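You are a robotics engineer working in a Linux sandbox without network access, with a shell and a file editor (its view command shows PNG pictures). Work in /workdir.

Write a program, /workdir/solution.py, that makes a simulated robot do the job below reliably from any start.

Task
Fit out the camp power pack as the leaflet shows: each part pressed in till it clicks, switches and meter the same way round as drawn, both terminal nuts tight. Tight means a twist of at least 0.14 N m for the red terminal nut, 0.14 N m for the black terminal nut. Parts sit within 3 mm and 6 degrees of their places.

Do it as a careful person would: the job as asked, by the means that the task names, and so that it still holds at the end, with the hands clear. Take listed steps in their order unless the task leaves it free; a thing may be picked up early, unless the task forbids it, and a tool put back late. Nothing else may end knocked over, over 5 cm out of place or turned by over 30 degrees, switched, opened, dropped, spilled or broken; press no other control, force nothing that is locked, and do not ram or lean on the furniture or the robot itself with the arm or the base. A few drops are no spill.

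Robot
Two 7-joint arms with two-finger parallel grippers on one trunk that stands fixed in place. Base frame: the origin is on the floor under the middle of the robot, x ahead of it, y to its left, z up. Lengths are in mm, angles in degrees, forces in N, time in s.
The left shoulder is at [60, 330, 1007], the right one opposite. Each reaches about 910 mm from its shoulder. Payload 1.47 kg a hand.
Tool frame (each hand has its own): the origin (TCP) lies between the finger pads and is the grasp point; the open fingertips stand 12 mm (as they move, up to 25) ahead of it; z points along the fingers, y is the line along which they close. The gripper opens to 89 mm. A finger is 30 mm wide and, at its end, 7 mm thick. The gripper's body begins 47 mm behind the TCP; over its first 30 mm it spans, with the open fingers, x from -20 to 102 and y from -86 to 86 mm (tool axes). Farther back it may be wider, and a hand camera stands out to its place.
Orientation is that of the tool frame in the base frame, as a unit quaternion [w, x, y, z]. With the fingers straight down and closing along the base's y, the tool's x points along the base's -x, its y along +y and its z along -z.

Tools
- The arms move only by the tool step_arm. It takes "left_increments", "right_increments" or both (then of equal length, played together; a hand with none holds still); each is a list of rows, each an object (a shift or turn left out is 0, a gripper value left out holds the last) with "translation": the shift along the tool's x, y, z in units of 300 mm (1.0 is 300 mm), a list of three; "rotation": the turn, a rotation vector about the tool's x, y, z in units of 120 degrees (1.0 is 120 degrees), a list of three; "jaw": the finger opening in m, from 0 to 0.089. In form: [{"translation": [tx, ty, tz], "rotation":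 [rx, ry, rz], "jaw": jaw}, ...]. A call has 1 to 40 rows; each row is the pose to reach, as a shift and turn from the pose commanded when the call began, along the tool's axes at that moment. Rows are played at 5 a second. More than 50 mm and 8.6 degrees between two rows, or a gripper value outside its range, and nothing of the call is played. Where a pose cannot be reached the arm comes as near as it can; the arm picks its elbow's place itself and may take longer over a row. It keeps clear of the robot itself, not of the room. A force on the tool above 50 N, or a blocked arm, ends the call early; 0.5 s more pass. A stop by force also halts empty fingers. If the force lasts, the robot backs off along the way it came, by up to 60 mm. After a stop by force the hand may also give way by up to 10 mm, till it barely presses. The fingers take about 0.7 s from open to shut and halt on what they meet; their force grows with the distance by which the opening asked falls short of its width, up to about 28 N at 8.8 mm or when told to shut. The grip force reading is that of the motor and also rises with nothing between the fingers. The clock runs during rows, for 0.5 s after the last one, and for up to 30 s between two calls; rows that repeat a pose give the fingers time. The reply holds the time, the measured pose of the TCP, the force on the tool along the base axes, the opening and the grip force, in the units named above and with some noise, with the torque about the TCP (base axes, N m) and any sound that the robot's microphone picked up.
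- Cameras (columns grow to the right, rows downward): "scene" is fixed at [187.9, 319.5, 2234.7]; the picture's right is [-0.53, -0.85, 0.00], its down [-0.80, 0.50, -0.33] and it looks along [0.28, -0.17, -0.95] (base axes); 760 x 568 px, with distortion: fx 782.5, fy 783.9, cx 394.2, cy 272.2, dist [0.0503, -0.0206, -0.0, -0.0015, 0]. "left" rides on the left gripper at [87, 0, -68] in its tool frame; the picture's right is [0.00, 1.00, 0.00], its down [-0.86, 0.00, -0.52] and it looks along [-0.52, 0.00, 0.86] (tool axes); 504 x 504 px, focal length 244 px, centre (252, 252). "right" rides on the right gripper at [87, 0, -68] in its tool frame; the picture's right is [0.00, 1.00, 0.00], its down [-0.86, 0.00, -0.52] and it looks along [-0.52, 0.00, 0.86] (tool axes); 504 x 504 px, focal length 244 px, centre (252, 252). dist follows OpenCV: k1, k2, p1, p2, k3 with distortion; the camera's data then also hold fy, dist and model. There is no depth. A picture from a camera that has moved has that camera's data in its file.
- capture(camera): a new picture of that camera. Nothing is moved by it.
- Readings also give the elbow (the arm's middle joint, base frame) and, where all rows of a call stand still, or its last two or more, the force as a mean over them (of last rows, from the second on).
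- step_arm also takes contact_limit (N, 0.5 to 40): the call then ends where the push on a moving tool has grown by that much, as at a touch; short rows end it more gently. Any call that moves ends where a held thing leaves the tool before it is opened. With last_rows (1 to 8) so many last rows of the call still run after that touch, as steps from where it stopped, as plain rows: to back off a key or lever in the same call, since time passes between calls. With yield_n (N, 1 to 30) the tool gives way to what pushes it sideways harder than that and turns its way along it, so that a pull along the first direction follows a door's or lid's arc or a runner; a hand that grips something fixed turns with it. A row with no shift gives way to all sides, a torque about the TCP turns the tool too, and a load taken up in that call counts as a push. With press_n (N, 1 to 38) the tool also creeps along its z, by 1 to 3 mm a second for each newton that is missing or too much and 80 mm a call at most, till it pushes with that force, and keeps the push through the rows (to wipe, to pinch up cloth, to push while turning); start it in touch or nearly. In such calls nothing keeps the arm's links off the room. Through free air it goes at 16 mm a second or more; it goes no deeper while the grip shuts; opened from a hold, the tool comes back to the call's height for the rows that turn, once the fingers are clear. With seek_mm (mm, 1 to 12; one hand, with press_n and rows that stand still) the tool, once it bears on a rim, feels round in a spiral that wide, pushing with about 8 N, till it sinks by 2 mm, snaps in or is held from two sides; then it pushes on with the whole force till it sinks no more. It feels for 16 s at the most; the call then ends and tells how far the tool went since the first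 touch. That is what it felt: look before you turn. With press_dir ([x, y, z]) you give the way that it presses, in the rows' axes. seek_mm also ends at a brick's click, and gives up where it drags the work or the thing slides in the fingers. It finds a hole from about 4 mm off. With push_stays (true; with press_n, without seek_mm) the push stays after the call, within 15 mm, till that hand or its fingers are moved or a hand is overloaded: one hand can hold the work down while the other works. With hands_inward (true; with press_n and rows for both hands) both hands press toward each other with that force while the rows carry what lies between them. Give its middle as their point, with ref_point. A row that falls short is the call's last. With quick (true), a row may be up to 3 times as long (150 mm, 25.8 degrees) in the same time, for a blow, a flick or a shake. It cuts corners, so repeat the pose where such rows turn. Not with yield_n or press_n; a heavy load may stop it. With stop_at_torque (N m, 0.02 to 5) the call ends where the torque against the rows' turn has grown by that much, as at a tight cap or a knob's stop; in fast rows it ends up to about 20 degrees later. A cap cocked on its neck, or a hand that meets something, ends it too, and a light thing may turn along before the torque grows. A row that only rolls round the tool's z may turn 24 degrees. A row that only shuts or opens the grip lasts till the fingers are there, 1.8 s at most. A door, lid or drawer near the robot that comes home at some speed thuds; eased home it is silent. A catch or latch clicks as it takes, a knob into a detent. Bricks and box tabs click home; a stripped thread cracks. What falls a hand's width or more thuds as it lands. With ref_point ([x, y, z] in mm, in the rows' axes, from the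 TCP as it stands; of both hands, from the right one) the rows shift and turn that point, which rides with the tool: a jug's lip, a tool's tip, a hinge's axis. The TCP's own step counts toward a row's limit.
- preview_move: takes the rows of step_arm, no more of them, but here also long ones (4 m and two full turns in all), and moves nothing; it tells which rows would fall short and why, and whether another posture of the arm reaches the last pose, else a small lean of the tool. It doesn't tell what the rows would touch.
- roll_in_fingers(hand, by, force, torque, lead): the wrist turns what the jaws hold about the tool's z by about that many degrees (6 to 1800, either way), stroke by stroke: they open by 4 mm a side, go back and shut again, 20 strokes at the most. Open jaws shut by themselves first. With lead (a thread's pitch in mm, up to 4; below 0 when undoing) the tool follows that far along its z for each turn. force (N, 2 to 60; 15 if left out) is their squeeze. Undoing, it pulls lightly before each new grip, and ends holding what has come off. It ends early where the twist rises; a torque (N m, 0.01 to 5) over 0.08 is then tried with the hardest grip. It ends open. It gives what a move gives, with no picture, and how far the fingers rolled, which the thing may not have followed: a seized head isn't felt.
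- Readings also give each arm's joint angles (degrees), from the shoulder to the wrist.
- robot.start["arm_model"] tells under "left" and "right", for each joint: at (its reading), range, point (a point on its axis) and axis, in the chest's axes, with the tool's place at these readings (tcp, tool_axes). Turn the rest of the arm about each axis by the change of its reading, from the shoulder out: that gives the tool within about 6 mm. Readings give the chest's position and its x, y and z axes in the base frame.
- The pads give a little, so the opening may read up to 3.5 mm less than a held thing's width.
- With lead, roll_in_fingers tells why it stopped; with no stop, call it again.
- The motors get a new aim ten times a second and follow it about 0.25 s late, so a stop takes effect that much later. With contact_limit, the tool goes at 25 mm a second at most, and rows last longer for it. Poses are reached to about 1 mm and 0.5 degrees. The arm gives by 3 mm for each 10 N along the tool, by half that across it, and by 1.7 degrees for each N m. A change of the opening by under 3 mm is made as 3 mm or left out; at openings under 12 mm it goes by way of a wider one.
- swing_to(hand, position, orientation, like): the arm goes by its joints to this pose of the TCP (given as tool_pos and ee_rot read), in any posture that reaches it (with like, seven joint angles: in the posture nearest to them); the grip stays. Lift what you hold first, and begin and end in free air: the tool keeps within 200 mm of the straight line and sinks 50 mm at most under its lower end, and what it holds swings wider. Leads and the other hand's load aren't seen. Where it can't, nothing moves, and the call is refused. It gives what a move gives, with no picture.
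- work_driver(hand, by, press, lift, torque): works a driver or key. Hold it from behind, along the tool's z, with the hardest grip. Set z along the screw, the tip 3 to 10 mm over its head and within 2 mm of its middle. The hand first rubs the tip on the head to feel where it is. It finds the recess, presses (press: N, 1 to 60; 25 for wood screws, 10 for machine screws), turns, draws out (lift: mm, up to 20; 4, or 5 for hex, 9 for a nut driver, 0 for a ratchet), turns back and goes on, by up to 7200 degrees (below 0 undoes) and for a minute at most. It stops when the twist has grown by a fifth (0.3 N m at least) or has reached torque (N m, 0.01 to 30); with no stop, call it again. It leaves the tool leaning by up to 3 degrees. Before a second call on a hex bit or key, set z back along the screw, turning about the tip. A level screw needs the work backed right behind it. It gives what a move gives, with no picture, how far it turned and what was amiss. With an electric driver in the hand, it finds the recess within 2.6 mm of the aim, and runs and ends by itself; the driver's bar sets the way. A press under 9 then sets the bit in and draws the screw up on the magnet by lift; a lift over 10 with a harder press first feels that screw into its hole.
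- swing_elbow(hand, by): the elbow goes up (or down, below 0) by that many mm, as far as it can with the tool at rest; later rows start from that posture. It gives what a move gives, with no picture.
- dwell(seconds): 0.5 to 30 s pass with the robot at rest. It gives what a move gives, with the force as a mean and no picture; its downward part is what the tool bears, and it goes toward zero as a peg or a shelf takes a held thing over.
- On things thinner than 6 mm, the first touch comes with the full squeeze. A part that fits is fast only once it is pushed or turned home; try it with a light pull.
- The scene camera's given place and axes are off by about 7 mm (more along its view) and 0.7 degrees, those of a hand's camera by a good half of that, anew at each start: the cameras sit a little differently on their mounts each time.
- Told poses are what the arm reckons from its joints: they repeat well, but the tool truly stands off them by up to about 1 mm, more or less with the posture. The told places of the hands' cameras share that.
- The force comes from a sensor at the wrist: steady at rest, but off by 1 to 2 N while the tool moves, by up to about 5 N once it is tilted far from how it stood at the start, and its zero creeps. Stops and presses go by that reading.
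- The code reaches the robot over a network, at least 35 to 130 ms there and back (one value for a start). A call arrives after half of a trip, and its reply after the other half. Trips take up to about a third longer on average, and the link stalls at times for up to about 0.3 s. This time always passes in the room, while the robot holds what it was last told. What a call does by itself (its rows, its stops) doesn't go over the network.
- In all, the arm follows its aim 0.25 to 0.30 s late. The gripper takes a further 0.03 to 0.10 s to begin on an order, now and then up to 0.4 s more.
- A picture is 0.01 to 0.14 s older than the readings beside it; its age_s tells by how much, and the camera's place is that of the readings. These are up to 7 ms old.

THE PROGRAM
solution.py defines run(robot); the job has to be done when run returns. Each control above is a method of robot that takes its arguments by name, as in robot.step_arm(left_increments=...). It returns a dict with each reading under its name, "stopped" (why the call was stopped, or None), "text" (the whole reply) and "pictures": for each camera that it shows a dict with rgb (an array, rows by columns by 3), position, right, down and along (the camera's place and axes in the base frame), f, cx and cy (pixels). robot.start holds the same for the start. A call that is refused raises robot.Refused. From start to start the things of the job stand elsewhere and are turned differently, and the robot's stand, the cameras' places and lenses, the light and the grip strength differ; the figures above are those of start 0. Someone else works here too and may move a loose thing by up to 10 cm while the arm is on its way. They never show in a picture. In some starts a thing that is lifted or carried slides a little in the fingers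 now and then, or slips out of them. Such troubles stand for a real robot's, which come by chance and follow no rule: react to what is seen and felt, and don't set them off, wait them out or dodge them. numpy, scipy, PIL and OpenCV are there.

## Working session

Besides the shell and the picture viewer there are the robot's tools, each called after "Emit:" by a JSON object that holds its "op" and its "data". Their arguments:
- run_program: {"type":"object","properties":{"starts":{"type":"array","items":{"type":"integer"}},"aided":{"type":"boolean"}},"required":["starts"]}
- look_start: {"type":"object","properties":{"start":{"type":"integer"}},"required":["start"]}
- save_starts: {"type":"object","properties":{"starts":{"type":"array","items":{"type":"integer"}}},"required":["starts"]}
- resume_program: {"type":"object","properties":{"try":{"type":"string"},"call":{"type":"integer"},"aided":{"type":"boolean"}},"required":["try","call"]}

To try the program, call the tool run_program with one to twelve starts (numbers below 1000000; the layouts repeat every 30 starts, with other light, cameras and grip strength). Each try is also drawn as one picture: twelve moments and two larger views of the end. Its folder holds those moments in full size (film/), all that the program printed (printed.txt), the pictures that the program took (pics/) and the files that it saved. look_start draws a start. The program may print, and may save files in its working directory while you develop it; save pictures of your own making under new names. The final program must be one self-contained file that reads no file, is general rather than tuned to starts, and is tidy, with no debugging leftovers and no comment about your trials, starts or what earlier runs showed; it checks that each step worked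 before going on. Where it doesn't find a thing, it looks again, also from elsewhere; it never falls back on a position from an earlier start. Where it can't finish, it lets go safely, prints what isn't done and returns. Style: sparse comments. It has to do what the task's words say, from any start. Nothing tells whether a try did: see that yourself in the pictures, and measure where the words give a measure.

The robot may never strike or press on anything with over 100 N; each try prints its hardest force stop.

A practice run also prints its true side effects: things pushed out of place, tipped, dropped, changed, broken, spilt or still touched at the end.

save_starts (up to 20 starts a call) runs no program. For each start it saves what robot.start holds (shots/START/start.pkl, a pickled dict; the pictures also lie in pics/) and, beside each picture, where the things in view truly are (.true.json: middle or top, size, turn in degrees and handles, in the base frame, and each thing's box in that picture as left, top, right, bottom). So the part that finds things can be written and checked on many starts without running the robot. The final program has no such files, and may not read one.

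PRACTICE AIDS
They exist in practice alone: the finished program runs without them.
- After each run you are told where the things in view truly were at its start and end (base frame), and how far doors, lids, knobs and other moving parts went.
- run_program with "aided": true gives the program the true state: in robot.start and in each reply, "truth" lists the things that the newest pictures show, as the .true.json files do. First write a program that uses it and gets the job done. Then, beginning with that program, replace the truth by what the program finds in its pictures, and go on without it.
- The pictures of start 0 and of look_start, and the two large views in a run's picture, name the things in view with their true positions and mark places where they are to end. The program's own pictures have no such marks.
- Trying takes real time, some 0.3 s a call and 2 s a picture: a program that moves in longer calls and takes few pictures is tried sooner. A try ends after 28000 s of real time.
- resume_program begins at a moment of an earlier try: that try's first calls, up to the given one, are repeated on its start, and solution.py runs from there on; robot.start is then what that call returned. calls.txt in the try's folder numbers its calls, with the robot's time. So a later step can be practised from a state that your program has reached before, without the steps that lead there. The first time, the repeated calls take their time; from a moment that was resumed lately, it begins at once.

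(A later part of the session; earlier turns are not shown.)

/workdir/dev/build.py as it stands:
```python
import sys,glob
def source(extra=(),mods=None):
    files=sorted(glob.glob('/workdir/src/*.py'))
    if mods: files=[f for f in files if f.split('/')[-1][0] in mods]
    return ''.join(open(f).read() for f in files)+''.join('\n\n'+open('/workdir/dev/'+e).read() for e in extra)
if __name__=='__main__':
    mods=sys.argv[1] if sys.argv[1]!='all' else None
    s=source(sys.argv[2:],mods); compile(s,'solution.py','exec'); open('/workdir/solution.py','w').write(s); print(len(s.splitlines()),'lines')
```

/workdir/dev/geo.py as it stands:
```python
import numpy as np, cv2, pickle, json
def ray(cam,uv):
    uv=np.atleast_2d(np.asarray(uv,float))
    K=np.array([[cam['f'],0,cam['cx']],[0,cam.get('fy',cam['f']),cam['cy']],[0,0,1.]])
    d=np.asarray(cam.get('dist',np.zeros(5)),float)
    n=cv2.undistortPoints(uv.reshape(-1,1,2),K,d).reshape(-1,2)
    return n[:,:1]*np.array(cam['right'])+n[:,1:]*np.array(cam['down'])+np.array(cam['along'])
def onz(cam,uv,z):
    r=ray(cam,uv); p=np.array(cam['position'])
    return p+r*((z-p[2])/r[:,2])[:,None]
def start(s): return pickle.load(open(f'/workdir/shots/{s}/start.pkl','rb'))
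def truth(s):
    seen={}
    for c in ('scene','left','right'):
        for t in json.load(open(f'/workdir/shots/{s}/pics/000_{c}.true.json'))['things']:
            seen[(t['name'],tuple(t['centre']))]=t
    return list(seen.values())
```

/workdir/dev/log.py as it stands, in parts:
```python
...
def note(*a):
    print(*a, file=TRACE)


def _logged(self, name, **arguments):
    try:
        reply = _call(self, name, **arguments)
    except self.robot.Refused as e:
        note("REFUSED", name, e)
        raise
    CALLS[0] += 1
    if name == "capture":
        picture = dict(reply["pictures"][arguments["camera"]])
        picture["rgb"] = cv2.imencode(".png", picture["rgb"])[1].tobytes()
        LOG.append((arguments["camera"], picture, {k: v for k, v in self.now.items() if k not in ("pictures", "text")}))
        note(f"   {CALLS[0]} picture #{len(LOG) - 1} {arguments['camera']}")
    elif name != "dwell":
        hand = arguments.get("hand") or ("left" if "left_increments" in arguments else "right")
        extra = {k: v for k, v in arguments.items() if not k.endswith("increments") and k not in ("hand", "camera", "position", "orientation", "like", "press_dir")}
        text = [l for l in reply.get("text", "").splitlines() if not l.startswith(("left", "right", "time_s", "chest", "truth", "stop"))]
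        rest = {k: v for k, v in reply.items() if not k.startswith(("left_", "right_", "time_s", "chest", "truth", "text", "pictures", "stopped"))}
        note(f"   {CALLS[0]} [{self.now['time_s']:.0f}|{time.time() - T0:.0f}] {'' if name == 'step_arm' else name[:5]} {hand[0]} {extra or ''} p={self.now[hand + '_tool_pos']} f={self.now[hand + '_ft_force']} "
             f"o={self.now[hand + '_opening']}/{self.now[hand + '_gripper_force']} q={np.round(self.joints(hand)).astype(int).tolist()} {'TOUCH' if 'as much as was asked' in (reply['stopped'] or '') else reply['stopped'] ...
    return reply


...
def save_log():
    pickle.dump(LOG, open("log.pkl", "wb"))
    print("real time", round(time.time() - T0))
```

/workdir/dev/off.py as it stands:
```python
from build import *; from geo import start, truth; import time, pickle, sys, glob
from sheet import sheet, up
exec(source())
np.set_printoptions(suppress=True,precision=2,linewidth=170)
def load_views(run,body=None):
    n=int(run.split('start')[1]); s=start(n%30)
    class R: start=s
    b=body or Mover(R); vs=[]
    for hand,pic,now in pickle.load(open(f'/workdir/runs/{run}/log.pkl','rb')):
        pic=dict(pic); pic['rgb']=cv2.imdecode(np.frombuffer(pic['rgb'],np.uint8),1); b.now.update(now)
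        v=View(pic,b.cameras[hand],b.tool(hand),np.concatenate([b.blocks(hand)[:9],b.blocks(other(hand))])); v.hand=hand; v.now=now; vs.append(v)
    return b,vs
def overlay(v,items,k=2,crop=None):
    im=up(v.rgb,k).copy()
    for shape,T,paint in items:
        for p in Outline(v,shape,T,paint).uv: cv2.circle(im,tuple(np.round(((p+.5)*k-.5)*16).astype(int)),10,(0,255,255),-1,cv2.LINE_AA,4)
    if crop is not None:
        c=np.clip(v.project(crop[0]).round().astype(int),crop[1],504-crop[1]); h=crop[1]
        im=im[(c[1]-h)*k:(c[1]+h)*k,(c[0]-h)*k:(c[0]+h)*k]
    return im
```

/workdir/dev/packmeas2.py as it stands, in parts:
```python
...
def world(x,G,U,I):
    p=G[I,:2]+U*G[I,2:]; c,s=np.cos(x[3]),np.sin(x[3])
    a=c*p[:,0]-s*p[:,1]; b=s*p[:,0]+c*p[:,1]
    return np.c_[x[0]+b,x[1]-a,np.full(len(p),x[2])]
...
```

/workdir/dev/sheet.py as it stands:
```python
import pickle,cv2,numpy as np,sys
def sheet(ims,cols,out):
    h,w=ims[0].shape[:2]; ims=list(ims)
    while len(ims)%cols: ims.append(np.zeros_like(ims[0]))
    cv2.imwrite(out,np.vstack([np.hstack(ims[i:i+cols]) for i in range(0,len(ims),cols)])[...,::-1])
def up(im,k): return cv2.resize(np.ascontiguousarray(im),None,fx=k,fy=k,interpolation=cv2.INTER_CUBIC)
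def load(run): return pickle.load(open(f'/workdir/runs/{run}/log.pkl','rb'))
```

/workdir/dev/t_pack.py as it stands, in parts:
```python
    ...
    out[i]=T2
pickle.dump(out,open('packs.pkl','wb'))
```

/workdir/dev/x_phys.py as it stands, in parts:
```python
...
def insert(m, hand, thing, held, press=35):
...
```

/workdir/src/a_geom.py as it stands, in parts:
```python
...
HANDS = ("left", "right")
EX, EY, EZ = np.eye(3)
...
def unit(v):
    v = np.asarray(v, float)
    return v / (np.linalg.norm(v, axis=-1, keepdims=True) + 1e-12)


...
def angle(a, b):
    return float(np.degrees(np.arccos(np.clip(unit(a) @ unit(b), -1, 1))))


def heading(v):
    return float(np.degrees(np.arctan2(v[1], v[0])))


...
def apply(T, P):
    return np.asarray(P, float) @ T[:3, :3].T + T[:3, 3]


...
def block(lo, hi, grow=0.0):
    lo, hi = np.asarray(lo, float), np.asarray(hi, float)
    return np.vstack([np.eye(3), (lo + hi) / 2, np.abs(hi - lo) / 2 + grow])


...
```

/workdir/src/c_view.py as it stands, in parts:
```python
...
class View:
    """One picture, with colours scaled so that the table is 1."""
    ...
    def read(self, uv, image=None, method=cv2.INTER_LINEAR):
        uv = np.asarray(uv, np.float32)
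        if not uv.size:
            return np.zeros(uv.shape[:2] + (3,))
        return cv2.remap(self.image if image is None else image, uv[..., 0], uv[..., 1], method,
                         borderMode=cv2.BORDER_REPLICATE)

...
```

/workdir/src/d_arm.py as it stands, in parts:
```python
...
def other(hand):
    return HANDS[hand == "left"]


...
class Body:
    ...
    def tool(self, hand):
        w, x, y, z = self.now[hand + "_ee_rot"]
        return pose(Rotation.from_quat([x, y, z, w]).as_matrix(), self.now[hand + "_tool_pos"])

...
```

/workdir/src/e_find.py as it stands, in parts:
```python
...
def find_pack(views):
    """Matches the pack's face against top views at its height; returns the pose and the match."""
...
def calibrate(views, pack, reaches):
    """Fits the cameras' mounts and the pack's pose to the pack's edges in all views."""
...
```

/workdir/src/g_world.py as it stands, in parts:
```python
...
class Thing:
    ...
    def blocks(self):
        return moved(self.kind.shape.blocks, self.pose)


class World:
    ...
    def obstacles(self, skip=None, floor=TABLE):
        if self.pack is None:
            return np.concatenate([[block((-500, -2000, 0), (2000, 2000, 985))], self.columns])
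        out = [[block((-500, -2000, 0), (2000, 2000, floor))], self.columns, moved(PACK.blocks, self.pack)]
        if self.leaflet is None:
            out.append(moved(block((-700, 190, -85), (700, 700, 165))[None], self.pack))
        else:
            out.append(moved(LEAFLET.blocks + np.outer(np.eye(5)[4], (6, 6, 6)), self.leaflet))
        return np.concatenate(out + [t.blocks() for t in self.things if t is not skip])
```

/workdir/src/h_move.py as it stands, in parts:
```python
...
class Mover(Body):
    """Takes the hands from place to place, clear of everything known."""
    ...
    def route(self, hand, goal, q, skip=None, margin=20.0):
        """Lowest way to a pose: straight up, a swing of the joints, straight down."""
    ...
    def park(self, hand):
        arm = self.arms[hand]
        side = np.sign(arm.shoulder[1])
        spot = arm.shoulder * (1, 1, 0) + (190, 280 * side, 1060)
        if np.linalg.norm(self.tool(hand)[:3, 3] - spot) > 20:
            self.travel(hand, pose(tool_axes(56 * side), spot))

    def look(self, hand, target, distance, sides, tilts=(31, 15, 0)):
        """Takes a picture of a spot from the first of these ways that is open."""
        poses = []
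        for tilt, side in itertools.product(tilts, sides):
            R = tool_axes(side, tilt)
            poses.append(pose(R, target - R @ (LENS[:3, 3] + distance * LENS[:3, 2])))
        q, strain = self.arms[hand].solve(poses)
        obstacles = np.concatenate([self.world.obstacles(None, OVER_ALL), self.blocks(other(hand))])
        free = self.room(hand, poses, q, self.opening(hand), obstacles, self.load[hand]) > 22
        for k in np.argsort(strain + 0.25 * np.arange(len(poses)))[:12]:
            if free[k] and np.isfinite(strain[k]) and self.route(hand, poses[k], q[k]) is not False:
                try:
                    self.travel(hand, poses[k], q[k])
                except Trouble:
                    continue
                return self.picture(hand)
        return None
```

View /tmp/a.png

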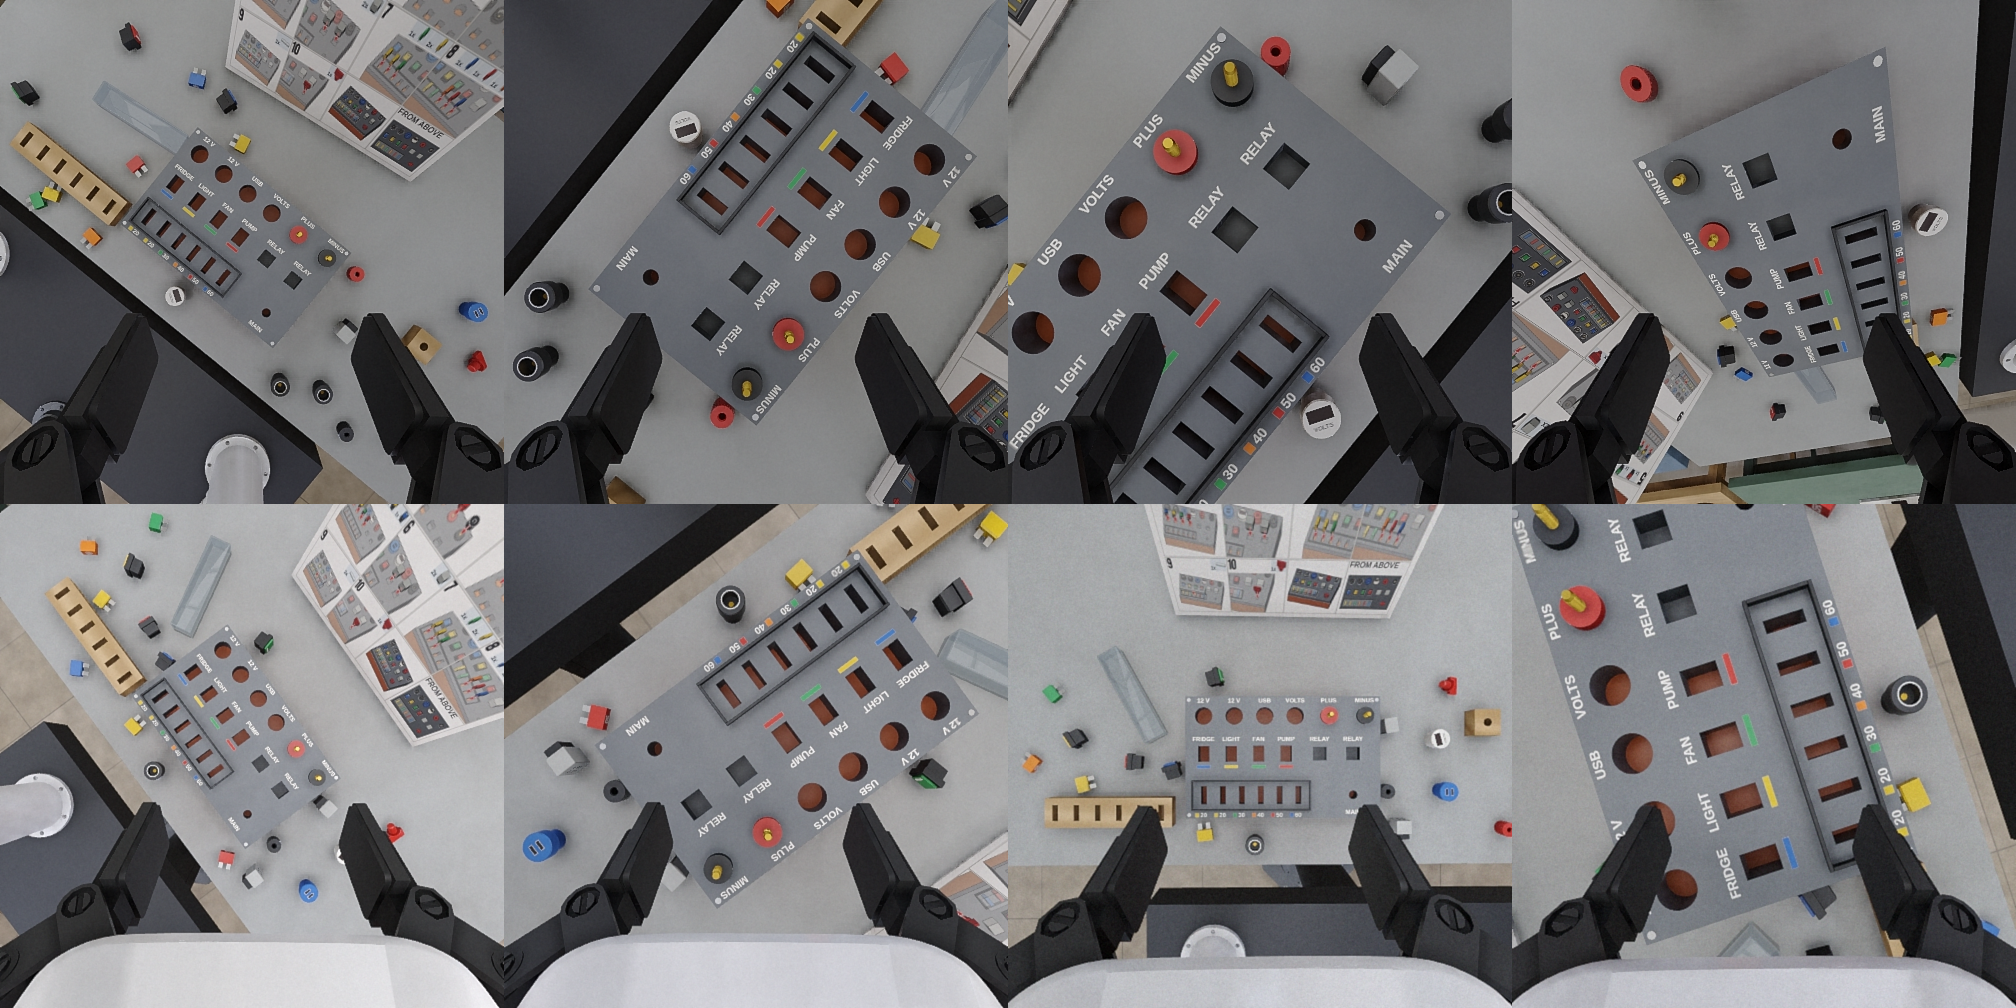

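```bash
cd /workdir/dev && cat > /tmp/c.py <<'EOF'
import sys; sys.path.insert(0,'/workdir/dev')
from off import *
from geo import ray,onz
packs=pickle.load(open('packs.pkl','rb'))
cam=start(0)['pictures']['scene']
lo=onz(cam,[(221,208),(413,150)],740); print(lo,np.linalg.norm(lo[0]-lo[1]))
x=unit(lo[1]-lo[0])
for p,uv in zip(lo,[(168,77),(389,14)]):
    r=ray(cam,uv)[0]; e=np.array(cam['position']); t=((p-e)@x)/(r@x); P=e+t*r; print(P,np.linalg.norm(P-p),90-angle(P-p,EZ))
ims=[]
for n in range(30):
    cam=start(n)['pictures']['scene']
    K=np.array([[cam['f'],0,cam['cx']],[0,cam.get('fy',cam['f']),cam['cy']],[0,0,1.]])
    g=np.stack(np.meshgrid(np.arange(-800,800,4.),np.arange(650,-350,-4.),-85.),-1)[:,:,0]
    P=apply(packs[n],g); R=np.array([cam['right'],cam['down'],cam['along']])
    L=(P-cam['position'])@R.T
    uv=cv2.projectPoints(L.reshape(-1,3),np.zeros(3),np.zeros(3),K,np.array(cam.get('dist',np.zeros(5)),float))[0].reshape(g.shape[:2]+(2,)).astype(np.float32)
    im=cv2.remap(cam['rgb'],uv[...,0],uv[...,1],cv2.INTER_LINEAR); cv2.putText(im,str(n),(4,20),0,.7,(0,255,255),2); ims.append(im)
sheet(ims,5,'/tmp/a.png')
EOF
python /tmp/c.py
```

```text
[[ 935.13  278.7   740.  ]
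 [ 839.6  -131.47  740.  ]] 421.14515875965054
[1068.98  247.52 1019.86] 311.7859111223005 63.84497531429747
[ 990.76 -166.67  998.01] 301.0960433039027 58.97113016938792
```

View /tmp/a.png

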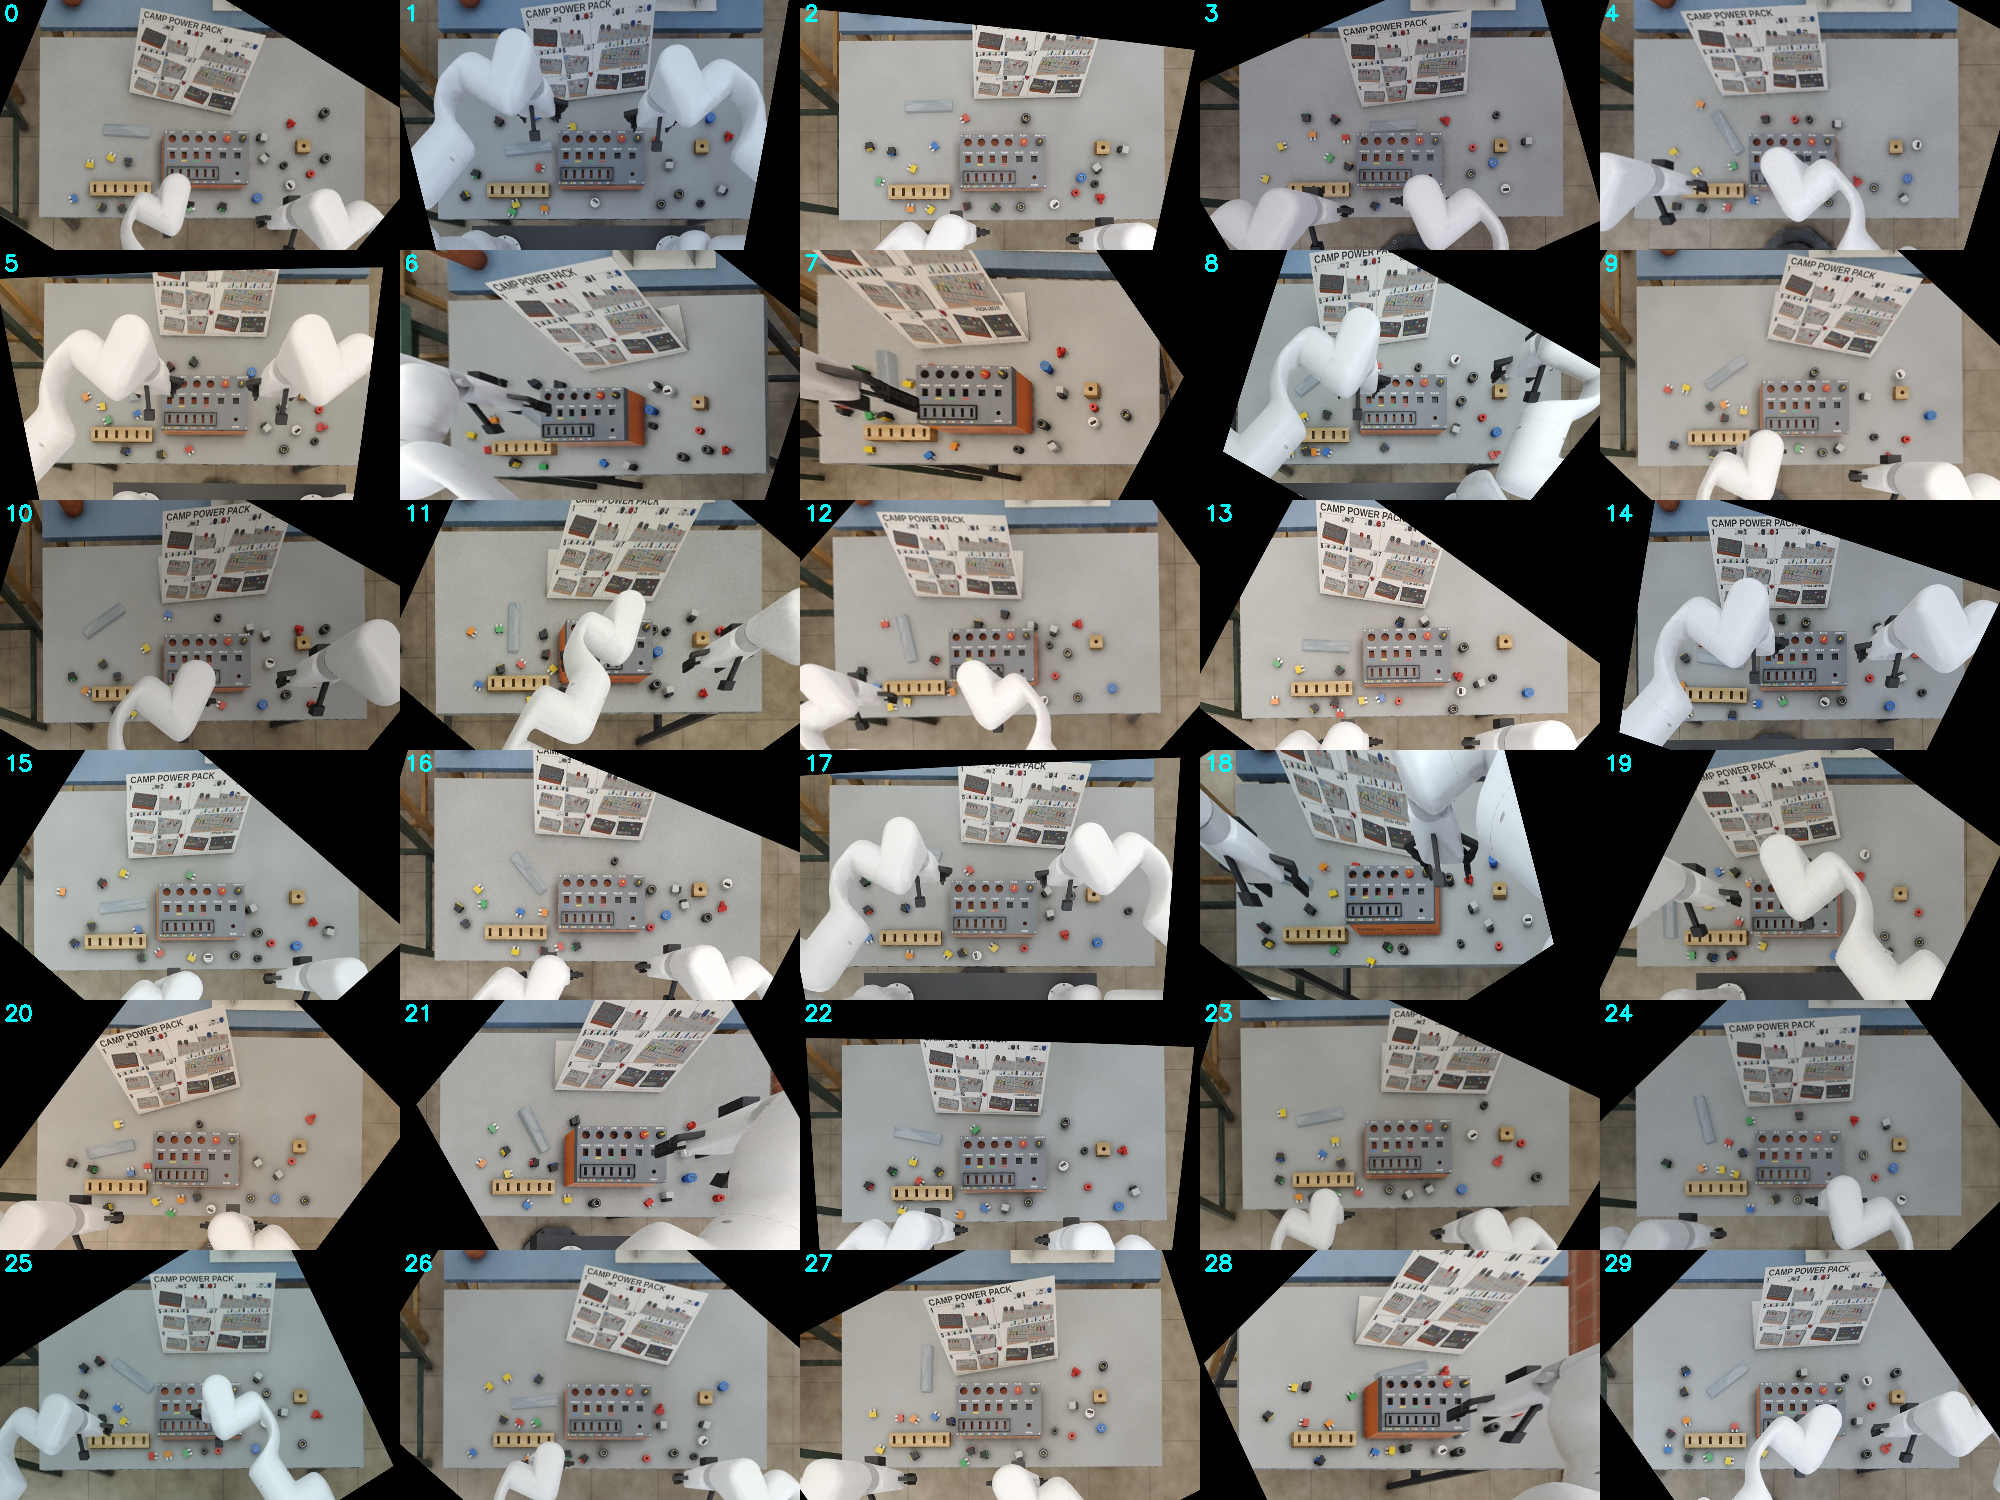

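```bash
cd /workdir/dev && cat t_cal.py t_pack.py sheet.py
```

```text
from off import *
for run in sys.argv[1:]:
    b,vs=load_views(run); t=time.time()
    pack,sc=find_pack([vs[0],vs[9]]); cal=vs[0:4]+vs[9:13]
    pack=calibrate([vs[0],vs[9]],pack,(6,4,3)); pack=calibrate(cal,pack,(10,7,5,3,2,1.5))
    for v in vs: v.update()
    print(run,round(sc,2),pack[:3,3],round(heading(pack[:3,0]),2),[round(Outline(v,PACK,pack).support(),2) for v in cal],round(time.time()-t,1))
    for h in HANDS: print(h,np.round(b.cameras[h].offset,4).tolist())
    print(np.abs([v.nudge for v in cal]).max(0))
sheet([overlay(v,[(PACK,pack,None)],1)[::-1,::-1] for v in vs],6,'/tmp/a.png')
from build import *; from geo import start; import time; from sheet import *
exec(source())
np.set_printoptions(suppress=True,precision=1,linewidth=160)
out={}
for i in range(30):
    s=start(i)
    class R: start=s
    b=Body(R); t=time.time()
    vs=[View(s['pictures'][h],b.cameras[h],b.tool(h),np.concatenate([b.blocks(h)[:9],b.blocks(other(h))])) for h in HANDS]
    T,sc=find_pack(vs); T2=calibrate(vs,T,(6,4,3,2))
    print(i,round(sc,2),T[:3,3],heading(T[:3,0]).__round__(1),T2[:3,3],heading(T2[:3,0]).__round__(1),[round(Outline(v,PACK,T2).support(),2) for v in vs],round(time.time()-t,1))
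    out[i]=T2
pickle.dump(out,open('packs.pkl','wb'))
import pickle,cv2,numpy as np,sys
def sheet(ims,cols,out):
    h,w=ims[0].shape[:2]; ims=list(ims)
    while len(ims)%cols: ims.append(np.zeros_like(ims[0]))
    cv2.imwrite(out,np.vstack([np.hstack(ims[i:i+cols]) for i in range(0,len(ims),cols)])[...,::-1])
def up(im,k): return cv2.resize(np.ascontiguousarray(im),None,fx=k,fy=k,interpolation=cv2.INTER_CUBIC)
def load(run): return pickle.load(open(f'/workdir/runs/{run}/log.pkl','rb'))
```

```bash
cd /workdir && python - <<'EOF'
import re
p='src/h_move.py'; s=open(p).read()
s=s.replace(" and self.route(hand, poses[k], q[k]) is not False","")
open(p,'w').write(s)
p='src/g_world.py'; s=open(p).read()
s=s.replace("(2000, 2000, 985)","(2000, 2000, 1005)").replace("(700, 700, 165)","(700, 700, 180)").replace("block((-700, 190, -85)","block((-420, 180, -85)").replace("(700, 700, 180)","(420, 700, 180)")
open(p,'w').write(s)
EOF
cat > dev/x_survey.py <<'EOF'
def survey(m):
    views = [View(m.robot.start["pictures"][h], m.cameras[h], m.tool(h), np.concatenate([m.blocks(h)[:9], m.blocks(other(h))])) for h in HANDS]
    pack, score = find_pack(views)
    pack = calibrate(views, pack, (6, 4, 3))
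    m.world.pack = pack
    for hand in ("right", "left"):
        m.park(other(hand))
        s = -1 if hand == "left" else 1
        arm = m.arms[hand]
        out = heading(pack[:3, 3] - arm.shoulder)
        ahead = heading(pack[:3, 1])
        v = []
        v.append(m.look(hand, apply(pack, (s * 40, 60, 0)), 400, (ahead, out), (31, 40)))
        v.append(m.look(hand, apply(pack, (s * 40, 0, 0)), 230, (out + 90, out + 60, out + 40), (31, 20, 10)))
        v.append(m.look(hand, apply(pack, (s * 40, 30, 0)), 250, (out + 150, out + 180), (0, -10, -20)))
        v.append(m.look(hand, apply(pack, (s * 60, -20, 0)), 170, (out - 90, out - 60, out - 40), (31, 20, 10)))
        for x, y, d in ((70, 150, 350), (60, -190, 300), (280, -130, 300), (300, 110, 300), (510, 90, 300), (520, -130, 300)):
            v.append(m.look(hand, apply(pack, (s * x, y, -85)), d, ahead + np.array([0, 25, -25, 50, -50, 90, -90, 180]), (31, 42, 18, 5)))
        note(hand, [x is not None for x in v])


def run(robot):
    m = Mover(robot)
    try:
        survey(m)
    finally:
        save_log()
EOF
python dev/build.py all log.py x_survey.py
```

```text
1020 lines
```

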